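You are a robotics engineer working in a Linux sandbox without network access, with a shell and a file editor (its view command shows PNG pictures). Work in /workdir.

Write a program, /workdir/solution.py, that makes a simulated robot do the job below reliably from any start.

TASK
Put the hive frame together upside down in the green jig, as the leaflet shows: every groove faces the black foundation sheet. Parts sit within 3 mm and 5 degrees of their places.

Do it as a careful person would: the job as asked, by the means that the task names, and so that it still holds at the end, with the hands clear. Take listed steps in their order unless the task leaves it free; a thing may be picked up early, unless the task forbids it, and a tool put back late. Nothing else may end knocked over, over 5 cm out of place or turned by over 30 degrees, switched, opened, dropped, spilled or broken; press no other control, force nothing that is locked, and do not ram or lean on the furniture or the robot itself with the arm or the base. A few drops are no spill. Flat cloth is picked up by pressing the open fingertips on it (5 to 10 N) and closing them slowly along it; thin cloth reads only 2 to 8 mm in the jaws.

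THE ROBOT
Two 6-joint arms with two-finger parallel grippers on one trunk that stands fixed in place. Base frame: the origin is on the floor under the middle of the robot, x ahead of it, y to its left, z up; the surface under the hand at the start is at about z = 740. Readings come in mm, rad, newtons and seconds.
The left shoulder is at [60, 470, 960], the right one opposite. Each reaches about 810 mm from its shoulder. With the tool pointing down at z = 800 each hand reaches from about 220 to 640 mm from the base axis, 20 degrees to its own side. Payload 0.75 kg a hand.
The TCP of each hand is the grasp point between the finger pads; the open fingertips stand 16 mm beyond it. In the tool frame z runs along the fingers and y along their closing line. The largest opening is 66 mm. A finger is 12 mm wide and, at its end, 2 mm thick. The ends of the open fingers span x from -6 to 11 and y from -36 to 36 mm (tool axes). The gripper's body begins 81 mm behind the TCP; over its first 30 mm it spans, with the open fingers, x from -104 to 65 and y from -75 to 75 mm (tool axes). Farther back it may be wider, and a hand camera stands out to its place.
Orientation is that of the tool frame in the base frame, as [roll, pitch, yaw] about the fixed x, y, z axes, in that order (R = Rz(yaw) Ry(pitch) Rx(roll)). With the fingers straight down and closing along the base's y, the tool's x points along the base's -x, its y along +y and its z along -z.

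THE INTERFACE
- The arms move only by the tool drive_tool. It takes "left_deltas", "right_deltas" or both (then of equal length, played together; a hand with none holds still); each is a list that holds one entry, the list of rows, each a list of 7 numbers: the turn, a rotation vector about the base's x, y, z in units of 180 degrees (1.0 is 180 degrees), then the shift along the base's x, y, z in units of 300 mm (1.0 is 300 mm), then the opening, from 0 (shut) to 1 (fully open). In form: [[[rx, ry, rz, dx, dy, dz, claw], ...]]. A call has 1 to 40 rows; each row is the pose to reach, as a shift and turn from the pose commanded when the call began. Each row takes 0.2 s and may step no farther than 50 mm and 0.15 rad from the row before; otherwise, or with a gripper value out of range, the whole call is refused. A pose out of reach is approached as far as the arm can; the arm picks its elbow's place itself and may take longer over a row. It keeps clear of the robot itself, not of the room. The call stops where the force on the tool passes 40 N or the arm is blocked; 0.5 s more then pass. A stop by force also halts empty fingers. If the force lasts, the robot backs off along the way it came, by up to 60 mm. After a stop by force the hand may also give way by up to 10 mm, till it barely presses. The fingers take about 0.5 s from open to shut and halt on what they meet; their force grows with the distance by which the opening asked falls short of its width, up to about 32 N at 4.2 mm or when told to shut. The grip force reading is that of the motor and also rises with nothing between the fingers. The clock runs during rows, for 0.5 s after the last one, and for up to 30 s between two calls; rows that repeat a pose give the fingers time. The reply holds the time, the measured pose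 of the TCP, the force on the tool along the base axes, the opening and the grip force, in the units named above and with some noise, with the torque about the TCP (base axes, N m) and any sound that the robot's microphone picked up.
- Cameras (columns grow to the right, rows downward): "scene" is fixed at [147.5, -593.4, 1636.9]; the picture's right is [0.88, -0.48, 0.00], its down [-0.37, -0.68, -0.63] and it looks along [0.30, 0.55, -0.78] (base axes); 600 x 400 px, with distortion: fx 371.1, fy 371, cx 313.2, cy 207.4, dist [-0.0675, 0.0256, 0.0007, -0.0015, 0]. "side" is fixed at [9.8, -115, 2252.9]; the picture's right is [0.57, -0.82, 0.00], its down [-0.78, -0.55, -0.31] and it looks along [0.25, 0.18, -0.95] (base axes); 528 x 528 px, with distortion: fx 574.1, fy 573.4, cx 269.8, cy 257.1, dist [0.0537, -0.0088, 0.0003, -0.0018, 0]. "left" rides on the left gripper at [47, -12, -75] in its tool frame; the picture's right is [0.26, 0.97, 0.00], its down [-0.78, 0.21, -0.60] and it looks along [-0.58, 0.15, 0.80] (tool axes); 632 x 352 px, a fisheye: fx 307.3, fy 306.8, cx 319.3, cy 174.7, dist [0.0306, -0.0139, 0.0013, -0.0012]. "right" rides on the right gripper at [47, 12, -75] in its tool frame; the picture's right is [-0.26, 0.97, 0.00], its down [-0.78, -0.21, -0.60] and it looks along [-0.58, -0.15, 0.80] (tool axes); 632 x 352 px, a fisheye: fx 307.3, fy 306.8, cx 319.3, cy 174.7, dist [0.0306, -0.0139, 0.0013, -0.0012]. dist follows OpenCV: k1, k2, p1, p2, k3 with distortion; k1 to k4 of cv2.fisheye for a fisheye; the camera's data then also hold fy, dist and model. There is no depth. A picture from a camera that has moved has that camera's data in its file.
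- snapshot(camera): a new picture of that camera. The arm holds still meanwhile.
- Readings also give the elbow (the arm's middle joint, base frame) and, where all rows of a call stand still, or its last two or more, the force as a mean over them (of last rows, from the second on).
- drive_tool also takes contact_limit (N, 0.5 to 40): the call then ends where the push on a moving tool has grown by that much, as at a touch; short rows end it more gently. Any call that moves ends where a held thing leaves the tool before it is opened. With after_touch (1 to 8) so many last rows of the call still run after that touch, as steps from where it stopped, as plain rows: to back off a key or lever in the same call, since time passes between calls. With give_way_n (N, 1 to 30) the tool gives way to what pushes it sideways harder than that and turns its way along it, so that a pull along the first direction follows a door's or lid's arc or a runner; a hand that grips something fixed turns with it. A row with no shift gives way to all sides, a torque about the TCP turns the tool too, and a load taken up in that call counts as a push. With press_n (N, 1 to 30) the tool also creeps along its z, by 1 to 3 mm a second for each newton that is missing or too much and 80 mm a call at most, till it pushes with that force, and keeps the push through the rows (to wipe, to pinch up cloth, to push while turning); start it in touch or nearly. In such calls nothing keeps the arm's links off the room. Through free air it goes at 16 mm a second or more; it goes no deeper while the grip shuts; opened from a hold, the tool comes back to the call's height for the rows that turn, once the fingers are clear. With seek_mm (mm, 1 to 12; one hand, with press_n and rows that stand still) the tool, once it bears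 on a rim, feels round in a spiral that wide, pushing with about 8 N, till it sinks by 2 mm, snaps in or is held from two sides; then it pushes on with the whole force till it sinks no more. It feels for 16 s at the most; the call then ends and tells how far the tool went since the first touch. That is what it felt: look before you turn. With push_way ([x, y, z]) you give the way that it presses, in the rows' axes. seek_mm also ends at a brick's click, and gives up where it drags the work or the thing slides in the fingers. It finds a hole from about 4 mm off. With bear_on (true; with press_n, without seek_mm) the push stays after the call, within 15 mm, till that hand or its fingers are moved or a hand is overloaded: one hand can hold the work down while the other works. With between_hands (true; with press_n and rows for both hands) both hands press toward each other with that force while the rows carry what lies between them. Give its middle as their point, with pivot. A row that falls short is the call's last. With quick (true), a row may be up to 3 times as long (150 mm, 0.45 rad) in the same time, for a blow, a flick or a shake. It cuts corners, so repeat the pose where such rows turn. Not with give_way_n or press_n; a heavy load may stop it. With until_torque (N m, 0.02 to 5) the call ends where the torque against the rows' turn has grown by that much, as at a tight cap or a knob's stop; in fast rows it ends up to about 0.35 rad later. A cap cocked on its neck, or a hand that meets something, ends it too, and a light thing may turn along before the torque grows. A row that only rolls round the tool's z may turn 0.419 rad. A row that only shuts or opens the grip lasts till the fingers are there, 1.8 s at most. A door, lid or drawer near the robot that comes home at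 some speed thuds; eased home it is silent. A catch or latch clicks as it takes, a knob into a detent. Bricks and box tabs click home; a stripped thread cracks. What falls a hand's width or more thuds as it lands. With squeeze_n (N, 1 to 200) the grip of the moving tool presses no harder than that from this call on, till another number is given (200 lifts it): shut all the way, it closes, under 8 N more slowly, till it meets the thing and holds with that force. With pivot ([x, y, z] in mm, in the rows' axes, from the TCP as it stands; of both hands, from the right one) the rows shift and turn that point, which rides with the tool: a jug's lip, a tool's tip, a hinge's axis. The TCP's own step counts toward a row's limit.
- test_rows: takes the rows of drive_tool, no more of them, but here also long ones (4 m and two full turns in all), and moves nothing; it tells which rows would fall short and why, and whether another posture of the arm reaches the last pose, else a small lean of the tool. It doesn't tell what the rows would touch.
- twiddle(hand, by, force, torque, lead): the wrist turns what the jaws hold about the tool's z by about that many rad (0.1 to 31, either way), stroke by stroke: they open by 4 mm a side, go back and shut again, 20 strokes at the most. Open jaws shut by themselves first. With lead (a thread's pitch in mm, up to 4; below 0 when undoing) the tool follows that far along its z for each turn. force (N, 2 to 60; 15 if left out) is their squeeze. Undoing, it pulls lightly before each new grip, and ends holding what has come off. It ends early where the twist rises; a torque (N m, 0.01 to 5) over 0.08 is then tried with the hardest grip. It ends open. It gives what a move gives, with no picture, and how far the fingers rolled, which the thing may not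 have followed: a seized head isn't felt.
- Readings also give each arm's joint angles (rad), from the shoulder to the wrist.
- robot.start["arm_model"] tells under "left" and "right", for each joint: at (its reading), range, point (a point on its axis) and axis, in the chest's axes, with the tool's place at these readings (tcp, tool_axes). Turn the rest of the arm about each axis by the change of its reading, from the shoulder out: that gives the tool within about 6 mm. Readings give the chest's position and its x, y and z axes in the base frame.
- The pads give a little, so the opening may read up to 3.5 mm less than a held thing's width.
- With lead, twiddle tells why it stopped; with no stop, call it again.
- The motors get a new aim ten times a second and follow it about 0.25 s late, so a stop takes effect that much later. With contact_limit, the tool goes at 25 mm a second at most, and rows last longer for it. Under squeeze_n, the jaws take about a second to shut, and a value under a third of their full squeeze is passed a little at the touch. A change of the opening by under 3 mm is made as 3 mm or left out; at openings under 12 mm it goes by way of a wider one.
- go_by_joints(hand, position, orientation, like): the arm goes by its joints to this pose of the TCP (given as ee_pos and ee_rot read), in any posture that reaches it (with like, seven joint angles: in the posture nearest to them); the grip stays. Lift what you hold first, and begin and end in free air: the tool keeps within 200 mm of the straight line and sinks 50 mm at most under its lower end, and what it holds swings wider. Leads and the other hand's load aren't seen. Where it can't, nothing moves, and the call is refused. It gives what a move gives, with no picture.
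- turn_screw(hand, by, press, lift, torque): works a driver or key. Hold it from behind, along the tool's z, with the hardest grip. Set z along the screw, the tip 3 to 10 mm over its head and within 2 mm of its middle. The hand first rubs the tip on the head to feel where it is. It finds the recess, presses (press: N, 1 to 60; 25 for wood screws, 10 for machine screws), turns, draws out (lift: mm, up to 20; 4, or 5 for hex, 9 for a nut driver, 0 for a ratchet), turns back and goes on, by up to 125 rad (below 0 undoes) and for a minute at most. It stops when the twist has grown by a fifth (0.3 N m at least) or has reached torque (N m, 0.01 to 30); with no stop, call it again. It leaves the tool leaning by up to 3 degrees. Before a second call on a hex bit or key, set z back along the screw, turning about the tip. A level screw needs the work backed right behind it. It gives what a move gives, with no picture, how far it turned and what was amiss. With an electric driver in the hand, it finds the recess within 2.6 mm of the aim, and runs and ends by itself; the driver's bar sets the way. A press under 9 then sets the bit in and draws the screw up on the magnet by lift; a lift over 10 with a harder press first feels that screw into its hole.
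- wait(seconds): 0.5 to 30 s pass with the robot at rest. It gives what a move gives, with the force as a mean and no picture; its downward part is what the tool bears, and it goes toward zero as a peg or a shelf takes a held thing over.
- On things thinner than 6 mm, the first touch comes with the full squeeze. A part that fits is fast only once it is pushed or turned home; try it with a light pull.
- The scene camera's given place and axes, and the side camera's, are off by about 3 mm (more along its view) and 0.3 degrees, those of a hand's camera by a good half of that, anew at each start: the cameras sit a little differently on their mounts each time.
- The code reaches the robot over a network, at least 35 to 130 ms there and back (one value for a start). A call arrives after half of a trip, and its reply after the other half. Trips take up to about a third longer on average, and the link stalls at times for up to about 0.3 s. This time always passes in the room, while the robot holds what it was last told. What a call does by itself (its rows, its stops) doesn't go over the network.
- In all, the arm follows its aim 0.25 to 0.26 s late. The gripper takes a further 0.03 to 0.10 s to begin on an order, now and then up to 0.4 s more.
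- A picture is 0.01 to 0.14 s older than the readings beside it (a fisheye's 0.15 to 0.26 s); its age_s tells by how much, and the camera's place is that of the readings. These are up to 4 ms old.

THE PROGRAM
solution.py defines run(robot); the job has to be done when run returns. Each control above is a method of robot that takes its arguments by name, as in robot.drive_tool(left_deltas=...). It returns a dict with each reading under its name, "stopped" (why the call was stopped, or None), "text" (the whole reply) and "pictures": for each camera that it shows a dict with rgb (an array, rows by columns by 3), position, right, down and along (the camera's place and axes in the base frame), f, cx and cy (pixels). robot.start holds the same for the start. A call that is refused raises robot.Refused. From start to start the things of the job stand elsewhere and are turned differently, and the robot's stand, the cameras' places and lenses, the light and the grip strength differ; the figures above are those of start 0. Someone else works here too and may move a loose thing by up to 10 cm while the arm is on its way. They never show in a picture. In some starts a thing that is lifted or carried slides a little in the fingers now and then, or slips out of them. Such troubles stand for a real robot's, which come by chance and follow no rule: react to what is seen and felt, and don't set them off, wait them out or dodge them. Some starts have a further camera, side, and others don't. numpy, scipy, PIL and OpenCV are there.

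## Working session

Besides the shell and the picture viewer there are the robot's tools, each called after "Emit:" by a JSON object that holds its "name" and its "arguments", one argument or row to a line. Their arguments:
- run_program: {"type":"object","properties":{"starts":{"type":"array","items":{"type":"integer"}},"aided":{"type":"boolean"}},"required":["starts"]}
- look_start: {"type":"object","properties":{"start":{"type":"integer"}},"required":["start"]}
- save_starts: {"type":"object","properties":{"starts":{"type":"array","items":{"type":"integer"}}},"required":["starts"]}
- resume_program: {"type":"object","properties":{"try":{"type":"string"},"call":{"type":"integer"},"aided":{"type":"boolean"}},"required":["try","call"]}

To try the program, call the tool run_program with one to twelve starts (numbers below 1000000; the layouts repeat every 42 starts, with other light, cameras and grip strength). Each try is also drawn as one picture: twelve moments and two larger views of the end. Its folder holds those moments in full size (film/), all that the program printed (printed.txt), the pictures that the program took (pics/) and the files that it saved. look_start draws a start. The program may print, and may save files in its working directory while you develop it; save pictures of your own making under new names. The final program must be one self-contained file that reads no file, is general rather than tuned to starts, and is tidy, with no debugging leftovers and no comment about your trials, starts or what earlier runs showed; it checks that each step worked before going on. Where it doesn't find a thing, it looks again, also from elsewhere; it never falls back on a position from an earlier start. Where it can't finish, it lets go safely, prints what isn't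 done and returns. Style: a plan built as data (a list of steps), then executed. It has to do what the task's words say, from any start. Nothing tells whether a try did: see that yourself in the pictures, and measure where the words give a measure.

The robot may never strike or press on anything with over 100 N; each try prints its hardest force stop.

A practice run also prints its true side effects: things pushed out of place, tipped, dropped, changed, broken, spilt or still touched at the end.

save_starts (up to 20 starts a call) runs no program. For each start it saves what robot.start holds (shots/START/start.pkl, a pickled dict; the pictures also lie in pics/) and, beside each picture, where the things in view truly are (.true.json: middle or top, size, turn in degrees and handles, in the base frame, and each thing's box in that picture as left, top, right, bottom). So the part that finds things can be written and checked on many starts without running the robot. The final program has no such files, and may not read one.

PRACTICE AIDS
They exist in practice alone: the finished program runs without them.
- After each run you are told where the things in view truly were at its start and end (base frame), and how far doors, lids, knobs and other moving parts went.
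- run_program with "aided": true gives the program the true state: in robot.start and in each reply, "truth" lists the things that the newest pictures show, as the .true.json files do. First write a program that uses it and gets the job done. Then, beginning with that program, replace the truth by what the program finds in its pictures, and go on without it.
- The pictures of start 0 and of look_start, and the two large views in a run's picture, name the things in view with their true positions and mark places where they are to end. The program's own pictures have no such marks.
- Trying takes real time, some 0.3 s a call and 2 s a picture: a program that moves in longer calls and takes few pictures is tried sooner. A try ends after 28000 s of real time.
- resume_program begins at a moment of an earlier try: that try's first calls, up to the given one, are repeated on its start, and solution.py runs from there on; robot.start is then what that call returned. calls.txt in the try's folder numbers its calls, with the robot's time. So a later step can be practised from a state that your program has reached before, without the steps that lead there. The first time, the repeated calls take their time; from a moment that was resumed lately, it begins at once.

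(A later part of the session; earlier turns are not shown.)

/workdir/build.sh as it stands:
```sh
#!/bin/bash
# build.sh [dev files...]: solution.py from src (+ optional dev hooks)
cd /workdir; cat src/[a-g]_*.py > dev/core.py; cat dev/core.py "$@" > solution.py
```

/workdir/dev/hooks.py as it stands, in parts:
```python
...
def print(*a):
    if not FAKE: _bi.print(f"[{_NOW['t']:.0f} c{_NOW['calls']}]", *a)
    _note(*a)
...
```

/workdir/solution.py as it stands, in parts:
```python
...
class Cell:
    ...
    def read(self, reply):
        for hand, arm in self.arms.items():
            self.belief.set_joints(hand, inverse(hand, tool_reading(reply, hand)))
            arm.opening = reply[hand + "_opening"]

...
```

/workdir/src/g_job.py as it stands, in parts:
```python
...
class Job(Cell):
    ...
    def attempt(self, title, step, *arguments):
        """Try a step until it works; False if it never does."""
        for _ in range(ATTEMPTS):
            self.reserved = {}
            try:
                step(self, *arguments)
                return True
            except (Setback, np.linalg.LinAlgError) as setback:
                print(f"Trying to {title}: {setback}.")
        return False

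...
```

```bash
cd /workdir; sed -i 's/except (Setback, np.linalg.LinAlgError) as setback:/except (Setback, ValueError) as setback:/' src/g_job.py; python3 -c "import numpy as np; print(np.__version__, issubclass(np.linalg.LinAlgError, ValueError))"; cat src/f_robot.py
```

```text
2.3.5 True
# ---------------------------------------------------------------------------------------------------------------------
# Driving the soft arms

CREEP_STEP, CREEP_ROW, CREEP_GAIN = 6.0, 1.6, 0.4
PARKED = np.array([0.35, -0.2, 1.6, 0.0, 1.4, 0.0])


class Arm:
    """Turns wanted joint readings into rows, leading each joint by its sag and by the play that its friction leaves."""

    PLAY = np.array([0.0028, 0.014, 0.0065, 0.002, 0.002, 0.002])
    SAG = np.array([0, 0.013, 0.009, 0.02, 0.02, 0])
    SOFT = 0.3

    def __init__(self, hand):
        self.hand = hand
        self.command, self.in_step, self.aside = None, False, np.zeros(3)
        self.asked = self.opening = FULL_OPENING

    def resting(self, q):
        return q - self.SAG * gravity_lever(self.hand, q)

    def commands(self, now, path):
        """The commands for a path of readings; each joint's play is taken up before it has to move."""
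        path = np.vstack([now, path, path[-1]])
        index = np.arange(len(path))
        going = path[np.minimum(index + 5, index[-1])] - path[np.maximum(index - 6, 0)]
        return self.resting(path) + self.PLAY * np.tanh(going / (self.SOFT * self.PLAY))

    def calls(self, commands):
        """The rows for the commands, call by call."""
        commands, steps = np.maximum(commands, [-9, -9, STRAIGHT_ELBOW + 0.12, -9, -9, -9]), []
        for a, b in zip([self.command, *commands], commands):
            steps += list(joint_line(self.hand, a, b, 37))
        for batch in np.split(np.array(steps), range(40, len(steps), 40)):
            origin, T = forward(self.hand, self.command), forward(self.hand, batch)
            turns = Rotation.from_matrix(T[:, :3, :3] @ origin[:3, :3].T).as_rotvec() / np.pi
            rows = np.column_stack([turns, (T - origin)[:, :3, 3] / 300, np.full(len(T), self.asked / FULL_OPENING)])
            self.command = batch[-1]
            yield rows.tolist()


def tool_reading(reply, hand):
    return pose(reply[hand + "_ee_pos"], Rotation.from_euler("xyz", reply[hand + "_ee_rot"]).as_matrix())


class Cell:
    """The robot with what it knows of its work place: moving, looking and gripping."""

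    def __init__(self, robot):
        self.robot, self.rng = robot, np.random.default_rng(0)
        pictures = robot.start["pictures"]
        self.fixed_cameras = [name for name in pictures if name not in HANDS]
        self.belief = Belief(list(SHAPES) + [(name, "camera") for name in pictures])
        self.arms = {hand: Arm(hand) for hand in HANDS}
        self.lenses = {name: Lens(data) for name, data in pictures.items()}
        self.mounts, self.greys = {}, {}
        self.known, self.placed, self.taken, self.held, self.grooves = [], [], set(), {}, {}
        self.surveyed, self.reserved = False, {}
        self.read(robot.start)
        for name, data in pictures.items():
            if name in HANDS:
                self.mounts[name] = inv(tool_reading(robot.start, name)) @ camera_pose(data)
                self.belief.reset((name, "camera"), self.mounts[name], spread(0.003, (1.2, 1.2, 1.8)), name)
            else:
                self.belief.reset((name, "camera"), camera_pose(data), spread(0.005, (3, 3, 6)))

    def read(self, reply):
        for hand, arm in self.arms.items():
            self.belief.set_joints(hand, inverse(hand, tool_reading(reply, hand)))
            arm.opening = reply[hand + "_opening"]

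    # The model of the room

    def solids(self, *left_out):
        things = [(T, shape.boxes) for shape, T in self.things(*left_out)]
        return [FURNITURE] + things + ([] if self.surveyed else [UNSEEN])

    def things(self, *left_out):
        return [(SHAPES[name], self.belief.pose(name)) for name in self.known if name not in left_out]

    def balls(self, hand):
        return arm_balls(hand, self.belief.true_joints(hand), gripper_balls(self.arms[hand].opening))

    def load(self, hand):
        """The balls of the gripper and of what it holds."""
        balls = gripper_balls(max(self.arms[hand].opening, self.arms[hand].asked))
        if hand not in self.held:
            return balls
        return np.vstack([balls, moved(self.in_hand(hand), part_balls(SHAPES[self.held[hand]]))])

    def in_hand(self, hand):
        return self.belief.relative(hand, self.held[hand])[0]

    # Moving

    def order(self, control, **arguments):
        try:
            return getattr(self.robot, control)(**arguments)
        except self.robot.Refused as refusal:
            self.lose_step()
            raise Setback(f"{control} was refused: {refusal}") from None

    def lose_step(self):
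        for arm in self.arms.values():
            arm.in_step = False

    def drive(self, hand, commands):
        """Send commands; False if the arm was stopped on the way."""
        arm, arrived = self.arms[hand], True
        for rows in arm.calls(commands):
            reply = self.order("drive_tool", **{hand + "_deltas": [rows]})
            self.read(reply)
            if reply["stopped"] or "out of reach" in reply["text"]:
                arm.command, arrived = self.belief.joints[hand], False
                self.lose_step()
                break
        for holder, part in list(self.held.items()):
            if self.arms[holder].opening < 0.3 * KINDS[part].grasps.width.min():
                self.belief.hang(self.held.pop(holder), None)
                self.forget(part)
                raise Setback(f"the {part} left the {holder} hand")
        return arrived

    def follow(self, hand, path):
        """Pass true joint angles; False if the arm was stopped on the way."""
        readings = path - self.belief.joint_error(hand, np.array(path))
        return self.drive(hand, self.arms[hand].commands(self.belief.joints[hand], readings))

    def get_in_step(self, hand):
        """Make the commanded pose a known one."""
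        arm = self.arms[hand]
        if not arm.in_step:
            q = self.belief.joints[hand]
            arm.command = arm.resting(q)
            T = forward(hand, arm.command)
            self.read(self.order("go_by_joints", hand=hand, position=T[:3, 3].tolist(),
                                 orientation=Rotation.from_matrix(T[:3, :3]).as_euler("xyz").tolist(),
                                 like=np.insert(q, 2, 0).tolist()))
            arm.in_step = True

    def pass_through(self, hand, corners):
        self.get_in_step(hand)
        self.arms[hand].aside = np.zeros(3)
        path = [self.belief.true_joints(hand)]
        for corner in corners:
            path += [*joint_line(hand, path[-1], corner, 26 if hand in self.held else 34), corner]
        if not self.follow(hand, path[1:]):
            raise Setback(f"the {hand} arm was stopped")

    def try_to_go(self, hand, goal):
        """Go round all things to a posture; False if there is no way."""
        start = self.belief.true_joints(hand)
        if travel(start, goal) > 0:
            corners = find_path(hand, start, goal, self.load(hand), self.solids(self.held.get(hand)),
                                self.balls(OTHER[hand]), self.rng)
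            if corners is None:
                return False
            self.pass_through(hand, corners)
        return True

    def reach(self, hand, goal):
        if not self.try_to_go(hand, goal):
            self.back_off(hand)
            if not self.try_to_go(hand, goal):
                raise Setback(f"no way for the {hand} arm")

    def park(self, hand):
        self.reach(hand, PARKED)

    def go(self, hand, goal):
        """Go to a posture; an idle other arm makes way."""
        other = OTHER[hand]
        crowded = ball_gaps(arm_balls(hand, goal, self.load(hand)), self.balls(other)).min() < 45
        if crowded or not self.try_to_go(hand, goal):
            if other not in self.held:
                self.park(other)
            self.reach(hand, goal)

    def back_off(self, hand):
        """Raise the hand out of whatever is around it, as straight as its reach and the other arm allow."""
        self.get_in_step(hand)
        T, other = self.belief.pose(hand), self.balls(OTHER[hand])
        inward = unit((shoulder(hand) - T[:3, 3]) * [1, 1, 0])
        for up, back in itertools.product((110, 70, 40), (0, 25, -25, 55)):
            goals = pose(np.outer([0, 0.3, 0.6, 1], up * UP + back * inward)) @ T
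            q = self.belief.joints_for(hand, goals)
            apart = ball_gaps(arm_balls(hand, q, self.load(hand)), other).min(1)
            if np.isfinite(strain(q[-1])) and np.abs(q - q[0]).max() < 1 and apart.min() >= min(apart[0] - 2, 15):
                self.slide(hand, goals[-1])
                return

    def straight(self, hand, T, step):
        """The postures that move the tool straight to T."""
        start = self.belief.pose(hand)
        change = untwist(inv(start) @ T)
        count = int(max(norm(change[3:]), 200 * norm(change[:3])) / step) + 1
        path = self.belief.joints_for(hand, start @ twist(np.outer(np.arange(1, count + 1) / count, change)))
        if np.abs(np.diff(np.vstack([self.belief.true_joints(hand), path]), axis=0)).max() > 0.6:
            raise Setback(f"the {hand} arm can't move straight there")
        return path

    def slide(self, hand, T):
        if not self.follow(hand, self.straight(hand, T, 8)):
            raise Setback(f"the {hand} arm was stopped")

    def creep(self, hand, T, onward, point=np.zeros(3), push=3.0, leeway=np.inf):
        """Go onward to T in short, slow steps that keep a point of the tool in line. False if held up.

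        What the point falls short of one step is added to the next, up to `push` mm. What has kept it in line
        is carried over to the next creep. If it ends more than `leeway` mm out of line, it is nudged sideways.
        """
        def miss(goal):
            return ((goal - self.belief.pose(hand)) @ np.r_[point, 1])[:3]

        arm, aside, along, stalls = self.arms[hand], np.zeros(3), 0.0, 0
        for _ in range(70):
            ahead = miss(T) @ onward
            if (ahead < 1.0 and norm(miss(T) - ahead * onward) < leeway) or stalls == 4:
                break
            step = min(ahead, CREEP_STEP)
            goal = pose((step - ahead) * onward) @ T
            if not self.follow(hand, self.straight(hand, pose(arm.aside + aside + along * onward) @ goal, CREEP_ROW)):
                return False
            short = miss(goal) @ onward
            aside = aside + CREEP_GAIN * (miss(goal) - short * onward)
            aside, along = aside - shrunk(aside, 3), np.clip(along + CREEP_GAIN * short, -2, push)
            stalls = stalls + 1 if step - short < 0.6 else 0
        arm.aside = arm.aside + aside * (ahead < 1.0)
        return ahead < 1.0

    def stir(self, hand):
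        """Ease off upward with two small level circles."""
        angles = np.linspace(0, 4 * np.pi, 25)
        shifts = about(Z, angles)[..., X] * 4 * np.sin(angles / 4)[:, None] + np.linspace(0, 5 * UP, 25)
        self.drive(hand, inverse(hand, pose(shifts) @ forward(hand, self.arms[hand].command)))

    def set_opening(self, hand, opening):
        arm = self.arms[hand]
        if opening != arm.asked:
            arm.asked = min(opening, FULL_OPENING)
            self.drive(hand, [arm.command] * 4)

    # Looking

    def snap(self, camera):
        data = self.order("snapshot", camera=camera)["pictures"][camera]
        if camera in HANDS:
            self.belief.set_joints(camera, inverse(camera, camera_pose(data) @ inv(self.mounts[camera])))
        return self.develop(camera, data)

    def develop(self, camera, data):
        picture = Picture(data, self.belief.pose((camera, "camera")), self.blockers(self.belief, camera),
                          self.greys.get(camera))
        self.greys[camera] = picture.grey
        return picture

    def blockers(self, belief, camera):
        """The balls of the arms in a camera's frame."""
        balls = [moved(belief.pose(hand), finger_balls(self.arms[hand].opening)) if hand == camera
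                 else self.balls(hand) for hand in HANDS]
        return moved(inv(belief.pose((camera, "camera"))), np.vstack(balls))

    def scene(self, belief, camera, left_out):
        to_camera = inv(belief.pose((camera, "camera")))
        return [(SHAPES[name], to_camera @ belief.pose(name)) for name in self.known if name != left_out]

    def slack(self, name, turn, shift):
        """A covariance for how a thing may have slid: between the pads if it is held, else on what it stands on."""
        for hand, part in self.held.items():
            if part == name:
                T, size = self.in_hand(hand), SHAPES[name].size
                by_its_edges = size[np.abs(T[Y, :3]).argmax()] > 2 * size.min()
                rolling = spread(0.7 * turn * by_its_edges * (size == size.max()), 0, pose(SHAPES[name].middle))
                return rolling + spread(turn * np.array([0.15, 1, 0.15]), shift * np.array([1, 0.05, 1]), inv(T))
        level = pose(SHAPES[name].middle, self.belief.pose(name)[:3, :3].T)
        upward = 0.3 if name in self.taken else 0.1
        sliding = spread(turn * np.array([0.3, 0.3, 1]), shift * np.array([1, 1, upward]), level)
        return sliding + spread((0.5 * turn * (name in KINDS), 0, 0), 0)

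    def slacks(self, name):
        """Ever wider allowances for a thing having moved since it was last seen."""
        sizes = [(0.04, 3), (0.15, 10), (0.35, 18)]
        if name in self.placed or name == "jig":
            sizes = [] if name in ("jig", "sheet") else sizes[:1]
        return [self.slack(name, *size) for size in sizes[:3 if name in self.held.values() else 2]]

    def measure(self, camera, picture, name):
        """Fit one thing to a picture. True if it is there, False if it is not, None if the picture doesn't tell."""
        eye, others = (camera, "camera"), self.scene(self.belief, camera, name)
        guess, covariance = self.belief.relative(eye, name)
        edge_on, best, fits = SHAPES[name].is_edge_on(guess), None, []
        for doubt, slack in enumerate([0] + ([] if edge_on else self.slacks(name))):
            fit = fit_shape(picture, SHAPES[name], guess, covariance + slack, others, self.rng)
            if fit is None:
                break
            fits.append(fit)
            merit = fit.matched - 0.07 * doubt - (0.15 if doubt and fit.seen < 25 else 0)
            if merit > 0.5 and fit.filled > 0.7 and surprise(fit, guess, covariance + slack) < 30:
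                if best is None or merit > best[0]:
                    best = (merit, fit, slack)
                if best[0] > 0.72:
                    break
        if best is None:
            return False if fits and fits[0].seen > 60 and fits[0].matched < (0.2 if edge_on else 0.35) else None
        _, fit, slack = best
        self.belief.loosen(name, slack)
        self.belief.update(eye, name, fit.pose, fit.information, fit.pull, fit.noise)
        if name in KINDS and KINDS[name].groove and name not in self.placed and fit.matched > 0.65:
            self.weigh_groove(name, groove_evidence(picture, SHAPES[name], KINDS[name].groove, fit.pose, others))
        return True

    def weigh_groove(self, name, evidence):
        """Turn the part over in the model when most pictures have its groove on the other face."""
        self.grooves[name] += evidence
        if self.grooves[name] < 0:
            self.belief.shift(name, rolled(SHAPES[name], np.pi))
            self.grooves[name] *= -1

    def look(self, camera, names, picture=None):
        picture = picture or self.snap(camera)
        return {name: self.measure(camera, picture, name) for name in dict.fromkeys(["jig", *names])
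                if name in self.known and name != self.held.get(camera)}

    def foresee(self, hand, q, names):
        """The belief as it should be after a picture of some things from the posture q."""
        belief, eye = copy.deepcopy(self.belief), (hand, "camera")
        belief.set_joints(hand, q - belief.joint_error(hand, q))
        view = View(self.lenses[hand], self.blockers(belief, hand))
        for name in names:
            T = belief.relative(eye, name)[0]
            edges = outline(view, SHAPES[name], T, self.scene(belief, hand, name))
            if not too_few(edges):
                downward = unit(belief.pose(eye)[:3, 3] - apply(belief.pose(name), edges.points))[:, Z]
                weight = np.where(edges.crease, 0.1, 0.5) * np.clip(downward / 0.55, 0.4, 1) ** 2
                weight[edges.colour == PALE_ON_WHITE] *= 0.3
                information, _ = edge_information(view.lens, T, edges, weight, 0 * weight)
                belief.update(eye, name, T, information, noise=fit_noise(T, edges))
        return belief

    def viewpoints(self, hand, sight):
        self.set_opening(hand, FULL_OPENING)
        other = self.balls(OTHER[hand])
        keep_off = np.vstack([other, self.reserved.get(OTHER[hand], other)])
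        return rank_views(hand, self.lenses[hand], self.belief.relative(hand, (hand, "camera"))[0], sight,
                          self.belief.true_joints(hand), self.solids(), other, keep_off, self.rng)

    def aim(self, hand, sight, names, doubts, worth=np.inf):
        """Put the camera where a picture of some things leaves the least doubts(belief). With `worth`, it has to be
        a new place that leaves less than that."""
        now, options = self.belief.true_joints(hand), []
        for q, _ in self.viewpoints(hand, sight):
            left = doubt_size(doubts(self.foresee(hand, q, names)))
            if worth == np.inf or (left < worth and travel(q, now) > 0.15):
                options.append((np.log(left) + view_effort(q, now), q))
        return any(self.try_to_go(hand, q) for _, q in sorted(options, key=lambda option: option[0])[:4])

    def add(self, name, T, turn, shift):
        """Take a thing as standing at about T; turn and shift are deviations along the room's axes."""
        self.belief.reset(name, T, spread(turn, shift, pose(SHAPES[name].middle, T[:3, :3].T)))
        self.grooves[name] = 1
        if name not in self.known:
            self.known.append(name)

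    def forget(self, name):
        if name in self.known:
            self.known.remove(name)

    # Gripping

    def grip(self, hand, part, width, skew):
        """Shut the fingers on a part; the pads centre and align it. False if they don't find it."""
        self.set_opening(hand, 0)
        if not max(width - 4, 0.3 * width) < self.arms[hand].opening < width + 2.5:
            return False
        self.belief.shift(part, rolled(SHAPES[part], skew))
        self.belief.hang(part, hand)
        self.belief.loosen(part, spread(0.2 * abs(skew), 10 * abs(skew)))
        T, middle = self.belief.relative(hand, part)[0], SHAPES[part].middle
        self.belief.loosen(part, spread((0.04, 0.015, 0.04), (0.7, 3, 0.7), inv(T)))
        normal = T[:3, np.abs(T[Y, :3]).argmax()]
        T = twist(np.r_[np.cross(normal * np.sign(normal[Y]), [0, 1, 0]), 0, 0, 0]) @ T
        T[Y, 3] -= apply(T, [middle])[0, Y]
        to_tool = adjoint(T)
        self.belief.update(hand, part, T, to_tool.T @ np.diag([1, 0, 1, 0, 0, 0] / np.float64(0.012 ** 2)
                                                              + [0, 0, 0, 0, 1 / 0.4 ** 2, 0]) @ to_tool)
        self.held = {hand: part}
        return True
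```

```bash
cd /workdir; cat src/a_geometry.py src/b_shapes.py
```

```text
"""Put a hive frame together upside down in its jig.

Models of the jig and the parts are fitted to the edges in the hand cameras' pictures. One Kalman filter keeps the
places of all things together with the errors of both arms. Grasps, hand-overs, views and paths are searched for
in that model, and the free hand watches each part go in. Lengths are in mm, angles in rad.
"""
import copy
import itertools
from collections import namedtuple
from operator import itemgetter

import cv2
import numpy as np
from scipy.ndimage import map_coordinates
from scipy.sparse.csgraph import dijkstra
from scipy.spatial import ConvexHull
from scipy.spatial.transform import Rotation

TABLE_Z = 740.0
UP = np.array([0.0, 0.0, 1.0])
X, Y, Z = range(3)
first = itemgetter(0)


class Setback(Exception):
    """A move did not work out; the step starts afresh from what the cameras show."""


# ---------------------------------------------------------------------------------------------------------------------
# Poses: 4 x 4 matrices, singly or in stacks. A twist is a rotation vector followed by a shift.

def norm(v):
    return np.linalg.norm(v, axis=-1)


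def unit(v):
    return v / (norm(v)[..., None] + 1e-12)


def shrunk(v, by):
    return unit(v) * max(norm(v) - by, 0)


def about(axis, angle):
    i, j = (axis + 1) % 3, (axis + 2) % 3
    R = np.zeros(np.shape(angle) + (3, 3))
    R[..., axis, axis] = 1
    R[..., i, i] = R[..., j, j] = np.cos(angle)
    R[..., j, i] = np.sin(angle)
    R[..., i, j] = -np.sin(angle)
    return R


def pose(p=(0, 0, 0), R=np.eye(3)):
    T = np.zeros(np.broadcast_shapes(np.shape(p)[:-1], np.shape(R)[:-2]) + (4, 4))
    T[..., :3, :3], T[..., :3, 3], T[..., 3, 3] = R, p, 1
    return T


def lift(height):
    return pose(np.multiply.outer(height, UP))


def inv(T):
    R = np.swapaxes(T[..., :3, :3], -1, -2)
    return pose(-(R @ T[..., :3, 3:])[..., 0], R)


def apply(T, points):
    return np.asarray(points, float) @ np.swapaxes(T[..., :3, :3], -1, -2) + T[..., None, :3, 3]


def twist(x):
    return pose(x[..., 3:], Rotation.from_rotvec(np.array(x[..., :3])).as_matrix())


def untwist(T):
    return np.concatenate([Rotation.from_matrix(T[..., :3, :3]).as_rotvec(), T[..., :3, 3]], -1)


def adjoint(T):
    R = T[:3, :3]
    return np.block([[R, np.zeros((3, 3))], [np.cross(T[:3, 3], R.T).T, R]])


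def frame_along(z, x):
    """Axes whose z runs along the given z and whose x leans toward the given x."""
    z = unit(np.asarray(z, float))
    y = unit(np.cross(z, x))
    return np.stack([np.cross(y, z), y, np.broadcast_to(z, y.shape)], -1)


def spread(turn, shift, at=np.eye(4)):
    """Covariance of a body's twist, from deviations along the axes of a frame given in the body."""
    A = adjoint(at)
    return A @ np.diag(np.r_[np.ones(3) * turn, np.ones(3) * shift] ** 2) @ A.T


def point_jacobian(points):
    """How points of a body move with its twist."""
    turn = np.cross(np.eye(3), points[:, None]).transpose(0, 2, 1)
    return np.concatenate([turn, np.broadcast_to(np.eye(3), turn.shape)], -1)


# ---------------------------------------------------------------------------------------------------------------------
# The arms

HANDS = ("left", "right")
OTHER = {"left": "right", "right": "left"}
SIGN = {"left": -1, "right": 1}
UPPER_ARM, FOREARM, HAND_LENGTH, FULL_OPENING = np.array([59.5, 0, 300]), 300.0, 199.7, 66.0
STRAIGHT_ELBOW = np.arctan2(UPPER_ARM[X], UPPER_ARM[Z])
JOINT_LOW = np.array([-1.0, -1.2, STRAIGHT_ELBOW + 0.24, -2.9, 0.2, -2.9])
JOINT_HIGH = np.array([2.2, 1.17, 2.7, 2.9, 1.95, 2.9])


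def shoulder(hand):
    return np.array([60.0, -470.0 * SIGN[hand], 960.0])


def forward(hand, q):
    """The tool's pose at the joint angles q."""
    s = SIGN[hand]
    upper = about(Z, s * q[..., 0]) @ about(Y, q[..., 1])
    fore = upper @ about(Y, q[..., 2])
    R = fore @ about(Z, s * q[..., 3]) @ about(Y, q[..., 4]) @ about(Z, s * q[..., 5])
    return pose(shoulder(hand) + upper @ UPPER_ARM + fore[..., Z] * FOREARM + R[..., Z] * HAND_LENGTH, R)


def inverse(hand, T):
    """The joint angles, elbow up and wrist bent forward, that come nearest to the tool pose T."""
    s, upper = SIGN[hand], norm(UPPER_ARM)
    wrist = T[..., :3, 3] - HAND_LENGTH * T[..., :3, Z] - shoulder(hand)
    bend = np.arccos(np.clip((norm(wrist) ** 2 - upper ** 2 - FOREARM ** 2) / (2 * upper * FOREARM), -1, 1))
    swing = np.arctan2(wrist[..., Y], wrist[..., X])
    lean = (np.arctan2(norm(wrist[..., :2]), wrist[..., Z]) - STRAIGHT_ELBOW
            - np.arctan2(FOREARM * np.sin(bend), upper + FOREARM * np.cos(bend)))
    M = about(Y, -(lean + bend + STRAIGHT_ELBOW)) @ about(Z, -swing) @ T[..., :3, :3]
    return np.stack([s * swing, lean, bend + STRAIGHT_ELBOW, s * np.arctan2(M[..., 1, 2], M[..., 0, 2]),
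                     np.arccos(np.clip(M[..., 2, 2], -1, 1)), s * np.arctan2(M[..., 2, 1], -M[..., 2, 0])], -1)


def strain(q):
    """A cost for postures near the joints' limits, infinite beyond them."""
    room = np.minimum(q - JOINT_LOW, JOINT_HIGH - q)
    cost = (np.clip(1 - room / [0.3, 0.15, 0.55, 0.3, 0.35, 0.3], 0, 1) ** 2 * [1, 1, 1.5, 1, 1, 1]).sum(-1)
    return np.where(room.min(-1) > 0, cost, np.inf)


def jacobian(hand, q):
    return untwist(inv(forward(hand, q)) @ forward(hand, q + 1e-5 * np.eye(6))).T * 1e5


def gravity_lever(hand, q):
    """The lever of the hand's weight on each joint, in forearm lengths."""
    heights = (forward(hand, q[..., None, :] + 1e-4 * np.eye(7, 6)) @ [0, 0, -100, 1])[..., Z]
    return (heights[..., 6:] - heights[..., :6]) * 1e4 / FOREARM


# ---------------------------------------------------------------------------------------------------------------------
# Balls (x, y, z, radius) stand in for the arms when clearances and lines of sight are worked out.

BODY_BALLS = np.array(
    [(0, y, -89, 19) for y in (-60, -40, 40, 60)] + [(x, y, -90, 20) for x in (-21, 21) for y in (-25, 0, 25)]
    + [(50, y, -82, 18) for y in (-12, 12)] + [(-50, 0, -110, 18), (0, 0, -125, 36), (0, 0, -160, 44)]
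    + [(x, y, z, 22) for x, z in ((-92, -106), (-98, -122), (-78, -120)) for y in (-6, 6)], float)


def finger_balls(opening):
    balls = []
    for z in (15, 10, 4, -3, -11, -20, -30, -41, -52, -64):
        taper = min(1.0, (17 - z) / 60)
        r = 1.5 + 10 * taper
        across = np.linspace(-3 - 21 * taper + r, 9 + 19 * taper - r, 3)
        balls += [(x, side * (opening / 2 + r), z, r) for x in across for side in (1, -1)]
    return np.array(balls)


def gripper_balls(opening):
    return np.vstack([finger_balls(opening), BODY_BALLS])


def moved(T, balls):
    centres = apply(T, balls[:, :3])
    return np.concatenate([centres, np.broadcast_to(balls[:, 3:], centres.shape[:-1] + (1,))], -1)


def arm_balls(hand, q, on_tool):
    """The given balls on the tool, and those of the arm's links, at the joint angles q."""
    T = forward(hand, q)
    wrist = T[..., :3, 3] - HAND_LENGTH * T[..., :3, Z]
    elbow = shoulder(hand) + about(Z, SIGN[hand] * q[..., 0]) @ about(Y, q[..., 1]) @ UPPER_ARM
    centres = np.stack([wrist + (elbow - wrist) * t for t in np.linspace(0, 1, 6)]
                       + [elbow + (shoulder(hand) - elbow) * t for t in (0.2, 0.4)], -2)
    links = np.concatenate([centres, np.full(centres.shape[:-1] + (1,), 52.0)], -1)
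    return np.concatenate([moved(T, on_tool), links], -2)


def box_distance(points, boxes):
    beyond = np.maximum(boxes[..., 0, :] - points, points - boxes[..., 1, :])
    return norm(np.maximum(beyond, 0)) + np.minimum(beyond.max(-1), 0)


def gaps(balls, solids):
    """Each ball's distance from a list of (pose, boxes), up to 40 mm."""
    gap = np.full(balls.shape[:-1], 40.0)
    for T, boxes in solids:
        local, r = (balls[..., :3] - T[:3, 3]) @ T[:3, :3], balls[..., 3]
        near = box_distance(local, np.array([boxes[:, 0].min(0), boxes[:, 1].max(0)])) - r < gap
        gap[near] = np.minimum(gap[near], box_distance(local[near][:, None], boxes).min(1) - r[near])
    return gap


def ball_gaps(balls, others):
    """Each ball's distance from the nearest of the others."""
    a, b = balls[..., :3], np.swapaxes(others[..., :3], -1, -2)
    square = (a * a).sum(-1)[..., None] + (b * b).sum(-2)[..., None, :] - 2 * a @ b
    return (np.sqrt(np.maximum(square, 0)) - others[..., None, :, 3]).min(-1) - balls[..., 3]


def behind_balls(points, balls, margin=2.5):
    """Which points are hidden by the balls from an eye at the origin."""
    centres = balls[..., :3]
    along = unit(points) @ np.swapaxes(centres, -1, -2)
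    inside = ((balls[..., 3] + margin) ** 2 - (centres * centres).sum(-1))[..., None, :] + along ** 2
    return ((inside > 0) & (along > 0) & (along - np.sqrt(np.maximum(inside, 0)) < norm(points)[..., None])).any(-1)


def behind_boxes(eyes, points, solids, spare=22.0):
    """Which points are hidden from which eyes by boxes that lie farther than `spare` in front of the point."""
    hidden = np.zeros((len(eyes), len(points)), bool)
    for T, boxes in solids:
        origin = apply(inv(T), eyes)[:, None]
        way = apply(inv(T), points) - origin + 1e-9
        for low, high in boxes:
            a, b = (low - origin) / way, (high - origin) / way
            enter, leave = np.minimum(a, b).max(-1), np.maximum(a, b).min(-1)
            hidden |= (enter < leave) & (leave > 0) & (enter < 1 - spare / norm(way))
    return hidden


# ---------------------------------------------------------------------------------------------------------------------
# The things, each a union of convex pieces

GREEN, BROWN, PALE, DARK, WHITE, PALE_ON_WHITE = range(6)


class Shape:
    """A solid with points along its edges, for fitting to pictures, and boxes, for clearances."""

    def __init__(self, pieces, one_box=False, spacing=2.5):
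        self.colours = np.array([colour for colour, _ in pieces])
        boxes = np.array([[corners.min(0), corners.max(0)] for _, corners in pieces])
        self.low, self.high = boxes[:, 0].min(0), boxes[:, 1].max(0)
        self.middle, self.size = (self.low + self.high) / 2, self.high - self.low
        self.thin_axis, self.wide_axis, self.long_axis = np.argsort(self.size)
        self.boxes = np.array([[self.low, self.high]]) if one_box else boxes
        faces, points, tangents = [], [], []
        for _, corners in pieces:
            planes = ConvexHull(corners).equations
            planes = planes[np.unique(np.round(planes, 4) + 0.0, axis=0, return_index=True)[1]]
            faces.append(planes)
            on = np.abs(corners @ planes[:, :3].T + planes[:, 3]) < 1e-4
            for i, j in itertools.combinations(range(len(corners)), 2):
                if (on[i] & on[j]).sum() >= 2:
                    edge = corners[j] - corners[i]
                    count = max(1, round(norm(edge) / spacing))
                    points += [corners[i] + edge * (k + 0.5) / count for k in range(count)]
                    tangents += [unit(edge)] * count
        most = max(map(len, faces))
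        self.planes = np.array([np.vstack([planes] + [planes[:1]] * (most - len(planes))) for planes in faces])
        self.points, self.tangents = self._true_edges(np.array(points), np.array(tangents))

    def _true_edges(self, points, tangents):
        """Leave out the seams where pieces meet in a flat face or inside the solid."""
        angles = (np.arange(36) + 0.37) * np.pi / 18
        circle = 0.12 * np.stack([np.cos(angles), np.sin(angles)])
        ring = points[:, None] + (frame_along(tangents, [0.31, 0.57, 0.76])[..., :2] @ circle).transpose(0, 2, 1)
        filled = np.zeros(ring.shape[:2], bool)
        for planes in self.planes:
            filled |= (ring @ planes[:, :3].T + planes[:, 3]).max(-1) < 0
        keep = np.flatnonzero((filled.sum(1) < 36) & (np.abs(filled.sum(1) - 18) > 1))
        keep = keep[np.sort(np.unique(np.round(points[keep] * 2) + 0.0, axis=0, return_index=True)[1])]
        return points[keep], tangents[keep]

    def cast(self, origins, rays):
        """The distance along each ray to the solid, and the colour and normal of the face that it meets."""
        depth, colour, normal = np.full(len(rays), np.inf), np.full(len(rays), -1), np.zeros((len(rays), 3))
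        origins, rays = np.broadcast_to(origins, rays.shape), rays + 1e-9
        a, b = (self.low - origins) / rays, (self.high - origins) / rays
        near = np.flatnonzero(np.maximum(a, b).min(1) > np.maximum(np.minimum(a, b).max(1), 0))
        planes, shape = self.planes.reshape(-1, 4), (len(near),) + self.planes.shape[:2]
        slope = (rays[near] @ planes[:, :3].T).reshape(shape)
        cross = -(origins[near] @ planes[:, :3].T + planes[:, 3]).reshape(shape) / slope
        entries = np.where(slope < 0, cross, -np.inf)
        enter = entries.max(2)
        enter[(enter > np.where(slope < 0, np.inf, cross).min(2)) | (enter < 0)] = np.inf
        row, piece = np.arange(len(near)), enter.argmin(1)
        depth[near], colour[near] = enter[row, piece], self.colours[piece]
        normal[near] = self.planes[piece, entries[row, piece].argmax(1), :3]
        return depth, colour, normal

    def is_edge_on(self, T):
        """Whether little of the solid faces an eye in whose frame it has the pose T."""
        areas = 1 / self.size
        return np.abs(unit(inv(T)[:3, 3] - self.middle)) @ areas < 0.22 * areas.max()

    def grid(self, spacing):
        axes = [np.linspace(a, b, int(np.ceil((b - a) / spacing)) + 1) for a, b in zip(self.low, self.high)]
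        return np.array(list(itertools.product(*axes)))


def cast(scene, rays, origins=np.zeros((1, 3))):
    """The first of a list of (shape, pose) that each ray meets: distance, colour, normal and its index."""
    depth, normal = np.full(len(rays), np.inf), np.zeros((len(rays), 3))
    colour, index = np.full(len(rays), -1), np.full(len(rays), -1)
    for k, (shape, T) in enumerate(scene):
        d, c, n = shape.cast(apply(inv(T), origins), rays @ T[:3, :3])
        hit = d < depth
        depth[hit], colour[hit], normal[hit], index[hit] = d[hit], c[hit], n[hit] @ T[:3, :3].T, k
    return depth, colour, normal, index


def box(xs, ys, zs):
    return np.array(list(itertools.product(xs, ys, zs)), float)


def prism(xz, ys):
    return np.array([(x, y, z) for x, z in xz for y in ys], float)


def mirrored(corners, *axes):
    copies = [corners]
    for axis in axes:
        copies += [c * (1 - 2 * np.eye(3)[axis]) for c in copies]
    return copies


def painted(colour, pieces):
    return [(colour, corners) for corners in pieces]


PLATE_HEIGHT, POST_HEIGHT, SLOT_X = 14.0, 53.5, 97.8
LUG_HEIGHT, NOTCH_Z, END_HEIGHT, SHEET_Z = 9.5, 149.5, 159.0, 12.5


def jig_shape():
    """Origin in the middle of the plate's top, x along it."""
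    pieces = [(GREEN, box((-150, 150), (-50, 50), (-PLATE_HEIGHT, 0)))]
    for back, front, tip in ((80.25, 92.25, 89.4), (115.3, 103.4, 106.2)):
        post = np.vstack([box((back, front), (14.6, 27.8), (0,)), box((back, tip), (16.1, 27.8), (POST_HEIGHT,)),
                          [(front, 14.6, 47), (front, 27.8, 47), (back, 14.6, 47)]])
        pieces += painted(BROWN, mirrored(post, X, Y))
    stop = prism([(121.3, 0), (132.8, 0), (132.8, 13.7), (123.4, 13.7), (121.3, 8)], (-14.5, 14.5))
    return Shape(pieces + painted(BROWN, mirrored(stop, X)))


def top_bar_shape():
    """Lying as in the jig, the groove on top."""
    pieces = [box((-92.5, 92.5), (-13.5, 13.5), (0, SHEET_Z))]
    pieces += mirrored(box((-92.5, 92.5), (2.6, 13.5), (SHEET_Z, 18.7)), Y)
    pieces += mirrored(box((92.5, 103.4), (-10.6, 10.6), (0, LUG_HEIGHT)), X)
    pieces += mirrored(box((103.4, 120.65), (-13.5, 13.5), (0, LUG_HEIGHT)), X)
    return Shape(painted(PALE, pieces), one_box=True)


def bottom_bar_shape():
    """Lying as in the jig, the groove underneath."""
    pieces = [box((-92.2, 92.2), (-12.6, 12.6), (4.7, 9.5))] + mirrored(box((-92.2, 92.2), (2.8, 12.6), (0, 4.7)), Y)
    pieces += mirrored(box((92.2, 103.1), (-9.4, 9.4), (4.7, 9.5)), X)
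    pieces += mirrored(box((92.2, 103.1), (2.8, 9.4), (0, 4.7)), X, Y)
    return Shape(painted(PALE, pieces), one_box=True)


def end_bar_shape():
    """Standing on its fork, x across its width, the groove on the -y face."""
    faces = (-4.8, 4.8)
    outlines = [[(13.2, 0), (17.5, 0), (17.5, LUG_HEIGHT), (11.3, LUG_HEIGHT), (11.3, 3.5)],
                [(2.1, LUG_HEIGHT), (17.5, LUG_HEIGHT), (17.5, 58.3), (14.2, 66), (2.1, 66)],
                [(2.1, 66), (14.2, 66), (14.2, NOTCH_Z), (5.4, NOTCH_Z), (2.1, 143.3)],
                [(9.9, NOTCH_Z), (14.2, NOTCH_Z), (14.2, END_HEIGHT), (11.6, END_HEIGHT), (9.9, 155.5)]]
    pieces = [half for outline in outlines for half in mirrored(prism(outline, faces), X)]
    return Shape(painted(PALE, pieces + [box((-5.4, 5.4), (-1.7, 4.8), (LUG_HEIGHT, NOTCH_Z))]), one_box=True)


def sheet_shape():
    """Standing on a long edge, along x."""
    half = [(91.6, 0), (95.5, 3.9), (95.5, 137.1), (91.6, 141)]
    return Shape([(DARK, prism(half + [(-x, z) for x, z in half], (-1.5, 1.5)))])


def rest_shape():
    rails = mirrored(box((67.5, 76), (-48.6, 48.6), (8.7, 20)), X)
    return Shape(painted(BROWN, [box((-90, 90), (-55, 55), (0, 8.7))] + rails))


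def rack_shape():
    pieces = [box((-100, 100), (-60, 60), (0, 10))]
    for side in (1, -1):
        pieces += mirrored(box((35, 65), (-30 + side * 5.2, -30 + side * 8.6), (10, 40)), X)
        pieces += mirrored(box((51.2, 62.2), (35 + side * 3, 35 + side * 9), (10, 41)), X)
    return Shape(painted(BROWN, pieces))


def leaflet_shape():
    """The leaning panel, from its foot up along z."""
    shape = Shape([(WHITE, box((-210, 210), (0, 4), (0, 304)))], spacing=8)
    shape.boxes = shape.boxes + [(-10, -6, 0), (10, 100, 10)]
    return shape


SHAPES = {"jig": jig_shape(), "leaflet": leaflet_shape(), "rest": rest_shape(), "rack": rack_shape(),
          "top bar": top_bar_shape(), "bottom bar": bottom_bar_shape(), "sheet": sheet_shape()}
END_BARS = ("end bar A", "end bar B")
SHAPES.update(dict.fromkeys(END_BARS, end_bar_shape()))

# Things that are looked for together, each with its pose over the table in the group's frame.
GROUPS = {
    "jig": {"jig": lift(PLATE_HEIGHT)},
    "leaflet": {"leaflet": pose(R=about(X, -0.51))},
    "rest": {"rest": pose(), "top bar": pose((0, -30, 20)), "bottom bar": pose((0, 30, 20))},
    "rack": {"rack": pose(), "end bar A": pose((-50, -30, 10)), "end bar B": pose((50, -30, 10)),
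             "sheet": pose((0, 35, 10))},
}

# Where the parts belong, in the jig's frame.
PLACES = {"top bar": pose(), "sheet": lift(SHEET_Z), "bottom bar": lift(NOTCH_Z),
          "end bar A": pose((SLOT_X, 0, 0), about(Z, -np.pi / 2)),
          "end bar B": pose((-SLOT_X, 0, 0), about(Z, np.pi / 2))}

# The table, the robot's stand and trunk and the neighbouring work place; then the room that unseen things may take up.
FURNITURE = (np.eye(4), np.array([[(-2000, -2000, 0), (2000, 2000, TABLE_Z)], [(-900, -900, 0), (195, 900, 840)],
                                  [(-900, -220, 0), (50, 220, 1600)], [(0, -2000, 0), (2000, -585, 860)],
                                  [(0, -2000, 0), (2000, -495, 765)]], float))
UNSEEN = (np.eye(4), np.array([[(290, -700, 0), (2000, 600, 915)], [(640, -700, 0), (2000, 600, 1010)]], float))


def turned(shape, axis, angle=np.pi):
    """A turn of a part about its middle."""
    return pose(shape.middle) @ pose(R=about(axis, angle)) @ pose(-shape.middle)


def rolled(shape, angle):
    return turned(shape, shape.long_axis, angle)


def lying_poses(shape):
    """The ways in which a part may lie on the table, but for a half turn about its length."""
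    axes = np.eye(3)
    return [lift(shape.size[up] / 2) @ pose(R=frame_along(axes[up], axes[shape.long_axis]).T) @ pose(-shape.middle)
            for up in (shape.thin_axis, shape.wide_axis) if shape.size[up] < 1.6 * shape.size.min()]


FINGER_ROOM = 15.0
BAR_SKEWS = (0, -0.1, 0.1, -0.2, 0.2, -0.3, 0.3)
Grasps = namedtuple("Grasps", "tool width cost")
Kind = namedtuple("Kind", "grasps symmetries tips gate caught drops rolls skews groove")
Groove = namedtuple("Groove", "facing half_length")


def pick_out(rows, which):
    return type(rows)(*(column[which] for column in rows))


def grasp_set(shape, pinches, weight):
    """Tool poses on a part from (closing axis, width, cost, contact points). Shallow and lopsided grips cost more."""
    sets = []
    for axis, width, least, contacts in pinches:
        sides = frame_along(np.eye(3)[axis], np.eye(3)[(axis + 1) % 3]) @ about(Z, np.arange(36) * np.pi / 18)
        turns = np.concatenate([sides @ about(X, np.pi / 2), sides @ about(X, -np.pi / 2)])
        opened = gripper_balls(width + FINGER_ROOM)
        for contact, (short, cost) in itertools.product(contacts, ((2, 0), (8, 0.15), (13, 0.8), (15, 1.8))):
            T = pose(contact, turns) @ lift(-short)
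            gap = gaps(moved(T, opened), [(np.eye(4), shape.boxes)])
            T = T[(gap.min(1) > 2) & (gap[:, -len(BODY_BALLS):].min(1) > 10)]
            cost += least + weight * (norm(contact - shape.middle) / 60) ** 2
            sets.append((T, np.full(len(T), width), np.full(len(T), cost)))
    return Grasps(*map(np.concatenate, zip(*sets)))


def part_kind(name, pinches, weight, symmetry_axes, **rest):
    symmetries = [np.eye(4)] + [turned(SHAPES[name], axis) for axis in symmetry_axes]
    return Kind(grasp_set(SHAPES[name], pinches, weight), symmetries, **rest)


# tips: the points that go in first. gate: the height over the seat at which they enter. caught: the height from which
# the part slides home by itself. drops, rolls: how high and how aslant it may be let go where the hand can't do better.
# skews: how aslant the fingers may take it.
KINDS = {
    "top bar": part_kind(
        "top bar", [(Y, 27.0, 0, [(x, 0, 12) for x in range(-75, 76, 15)]),
                    (Z, 18.7, 0, [(x, 0, 9.4) for x in range(-60, 61, 30)])], 0.8, [Z],
        tips=np.array([(-105, 0, 0), (105, 0, 0.0)]), gate=POST_HEIGHT, caught=40,
        drops=(0, 6, 12, 18, 26, 34, 41), rolls=(0, -0.09, 0.09, -0.13, 0.13), skews=BAR_SKEWS, groove=Groove(UP, 80)),
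    "bottom bar": part_kind(
        "bottom bar", [(Y, 25.2, 0, [(x, 0, 5) for x in range(-75, 76, 15)]),
                       (Z, 9.5, 0, [(x, 0, 4.8) for x in range(-60, 61, 30)])], 0.5, [Z],
        tips=np.array([(-98, 0, 0), (98, 0, 0.0)]), gate=END_HEIGHT - NOTCH_Z, caught=4.5,
        drops=(0,), rolls=(0, -0.05, 0.05), skews=BAR_SKEWS, groove=Groove(-UP, 80)),
    "sheet": part_kind(
        "sheet", [(Y, 3.0, 0, [(x, 0, z) for x in (-82, -66, -45, -22, 0, 22, 45, 66, 82) for z in (13, 128)]
                   + [(x, 0, z) for x in (-82, 82) for z in (30, 50, 70.5, 91, 111)])], 0.4, [X, Y, Z],
        tips=np.array([(-94, 0, 0), (94, 0, 0.0)]), gate=END_HEIGHT - SHEET_Z, caught=70,
        drops=(0, 12, 24, 36, 50), rolls=(0,), skews=(0, -0.08, 0.08), groove=None),
}
KINDS.update(dict.fromkeys(END_BARS, part_kind(
    END_BARS[0], [(Y, 9.6, 0, [(0, 0, z) for z in range(26, 140, 16)]),
                  (X, 28.4, 0.6, [(0, 0, z) for z in range(80, 141, 20)]),
                  (X, 35.0, 0.6, [(0, 0, 22), (0, 0, 42)])], 0.15, [],
    tips=np.array([(-12, 0, 0), (12, 0, 0.0)]), gate=POST_HEIGHT, caught=4.5,
    drops=(0,), rolls=(0,), skews=BAR_SKEWS, groove=Groove(np.array([0, -1.0, 0]), 55))))
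```

```bash
cd /workdir; cp -r src dev/src_v7; ./build.sh dev/hooks.py; python3 -c "import ast;ast.parse(open('solution.py').read())"; wc -l solution.py; cat dev/hooks.py | head -80
```

```text
2297 solution.py


# ===== development hooks =====
import pickle as _pk, time as _tm, copy as _cp, traceback as _tb
SAVE, FAKE = True, None
_LOG, _MOV, _D = [], [], [0]
_NOW = {"t": 0.0, "calls": 0}
np.set_printoptions(precision=2, suppress=True, linewidth=200)
import builtins as _bi
_TXT = []
def _note(*a):
    if FAKE: _bi.print(*a)
    else: _TXT.append(" ".join(map(str, a)))
def print(*a):
    if not FAKE: _bi.print(f"[{_NOW['t']:.0f} c{_NOW['calls']}]", *a)
    _note(*a)
def _say(*a): _note(f"[{_NOW['t']:6.1f} c{_NOW['calls']}]" + "  " * _D[0], *a)
def _brief(v):
    if isinstance(v, Grasps): return f"G(p={v.tool[..., :3, 3].round(0)} z={v.tool[..., :3, 2].round(1)} x={v.tool[..., :3, 0].round(1)} w={v.width} c={v.cost:.2f})"
    if isinstance(v, np.ndarray) and v.shape == (4, 4): return f"T{v[:3, 3].round(1)}"
    if isinstance(v, Way): return "Way(c=%.2f s=%.0f roll=%.2f drop=%.0f)" % v
    if isinstance(v, float): return f"{v:.1f}"
    if isinstance(v, tuple): return "(" + ", ".join(_brief(x) for x in v) + ")"
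    if len(str(v)) > 80: return type(v).__name__
    return str(v)
def _trace(cls, name):
    if not hasattr(cls, name): return
    f = getattr(cls, name)
    def g(self, *a, **k):
        _say(name, *[_brief(x) for x in a]); _D[0] += 1; t = _tm.process_time()
        try: r = f(self, *a, **k)
        finally: _D[0] -= 1
        if r is not None or name.startswith("choose"): _say(f"  {name} ->", _brief(r), f"({_tm.process_time() - t:.1f}s cpu)")
        return r
    setattr(cls, name, g)
_seated = Job.is_seated
def _seated2(self, part):
    s, t = self.offset_from(part, self.belief.pose("jig") @ PLACES[part]); r = _seated(self, part)
    if norm(s) < 60: _say("seated?", part, r, s.round(1), "%.1f deg" % np.degrees(t))
    return r
Job.is_seated = _seated2
for _n in TRACED if "TRACED" in globals() else "find_group inspect locate choose_grasp choose_hand_over close_in let_go hand_over watch lower put park grip rediscover confirm lift_clear back_off set_down stir height give_up check".split(): _trace(Job, _n)
_snap = Cell.snap
def _snap2(self, camera):
    real = self.robot.snapshot
    p = _snap(self, camera)
    return p
_develop = Cell.develop
def _develop2(self, camera, data):
    p = _develop(self, camera, data); p.id = len(_LOG)
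    _LOG.append(dict(cam=camera, data=dict(data), t=_NOW["t"], call=_NOW["calls"], balls=p.balls, grey=p.grey, fits=[], known=list(self.known), held=dict(self.held),
                     before={n: self.belief.relative((camera, "camera"), n) for n in self.known}, eye=self.belief.pose((camera, "camera")), joints=dict(self.belief.joints)))
    return p
Cell.develop = _develop2
_fit_shape = fit_shape
_FITS = []
def fit_shape(picture, shape, guess, covariance, others, rng):
    f = _fit_shape(picture, shape, guess, covariance, others, rng)
    _FITS.append(None if f is None else (f, surprise(f, guess, covariance)))
    return f
_measure = Cell.measure
def _measure2(self, camera, picture, name, *a, **k):
    _FITS.clear(); before = self.belief.relative((camera, "camera"), name)[0]
    r = _measure(self, camera, picture, name, *a, **k)
    after = self.belief.relative((camera, "camera"), name)[0]
    _LOG[picture.id]["fits"].append((name, r, list(_FITS)))
    _LOG[picture.id]["after"] = {n: self.belief.relative((camera, "camera"), n)[0] for n in self.known}
    if any(_FITS):
        m = [SHAPES[name].middle]
        _say(f"  #{picture.id} {camera} {name}: {r}", " | ".join(f"n{f.seen:.0f} m{f.matched:.2f} f{f.filled:.2f} s{s:.0f}" for f, s in filter(None, _FITS)),
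             "moved", (apply(after, m) - apply(before, m))[0].round(1), f"g{self.grooves.get(name, 0):.1f}" if name in self.grooves else "")
    return r
Cell.measure = _measure2
_weigh = Cell.weigh_groove
def _weigh2(self, name, evidence):
    if evidence < 0: _say("  GROOVE against", name, "%.1f" % evidence, "FLIP" if self.grooves[name] + evidence < 0 else "")
    _weigh(self, name, evidence)
Cell.weigh_groove = _weigh2
_creep = Cell.creep
def _off(self, hand, T, point): return ((self.belief.pose(hand) - T) @ np.r_[point, 1])[:3]
```

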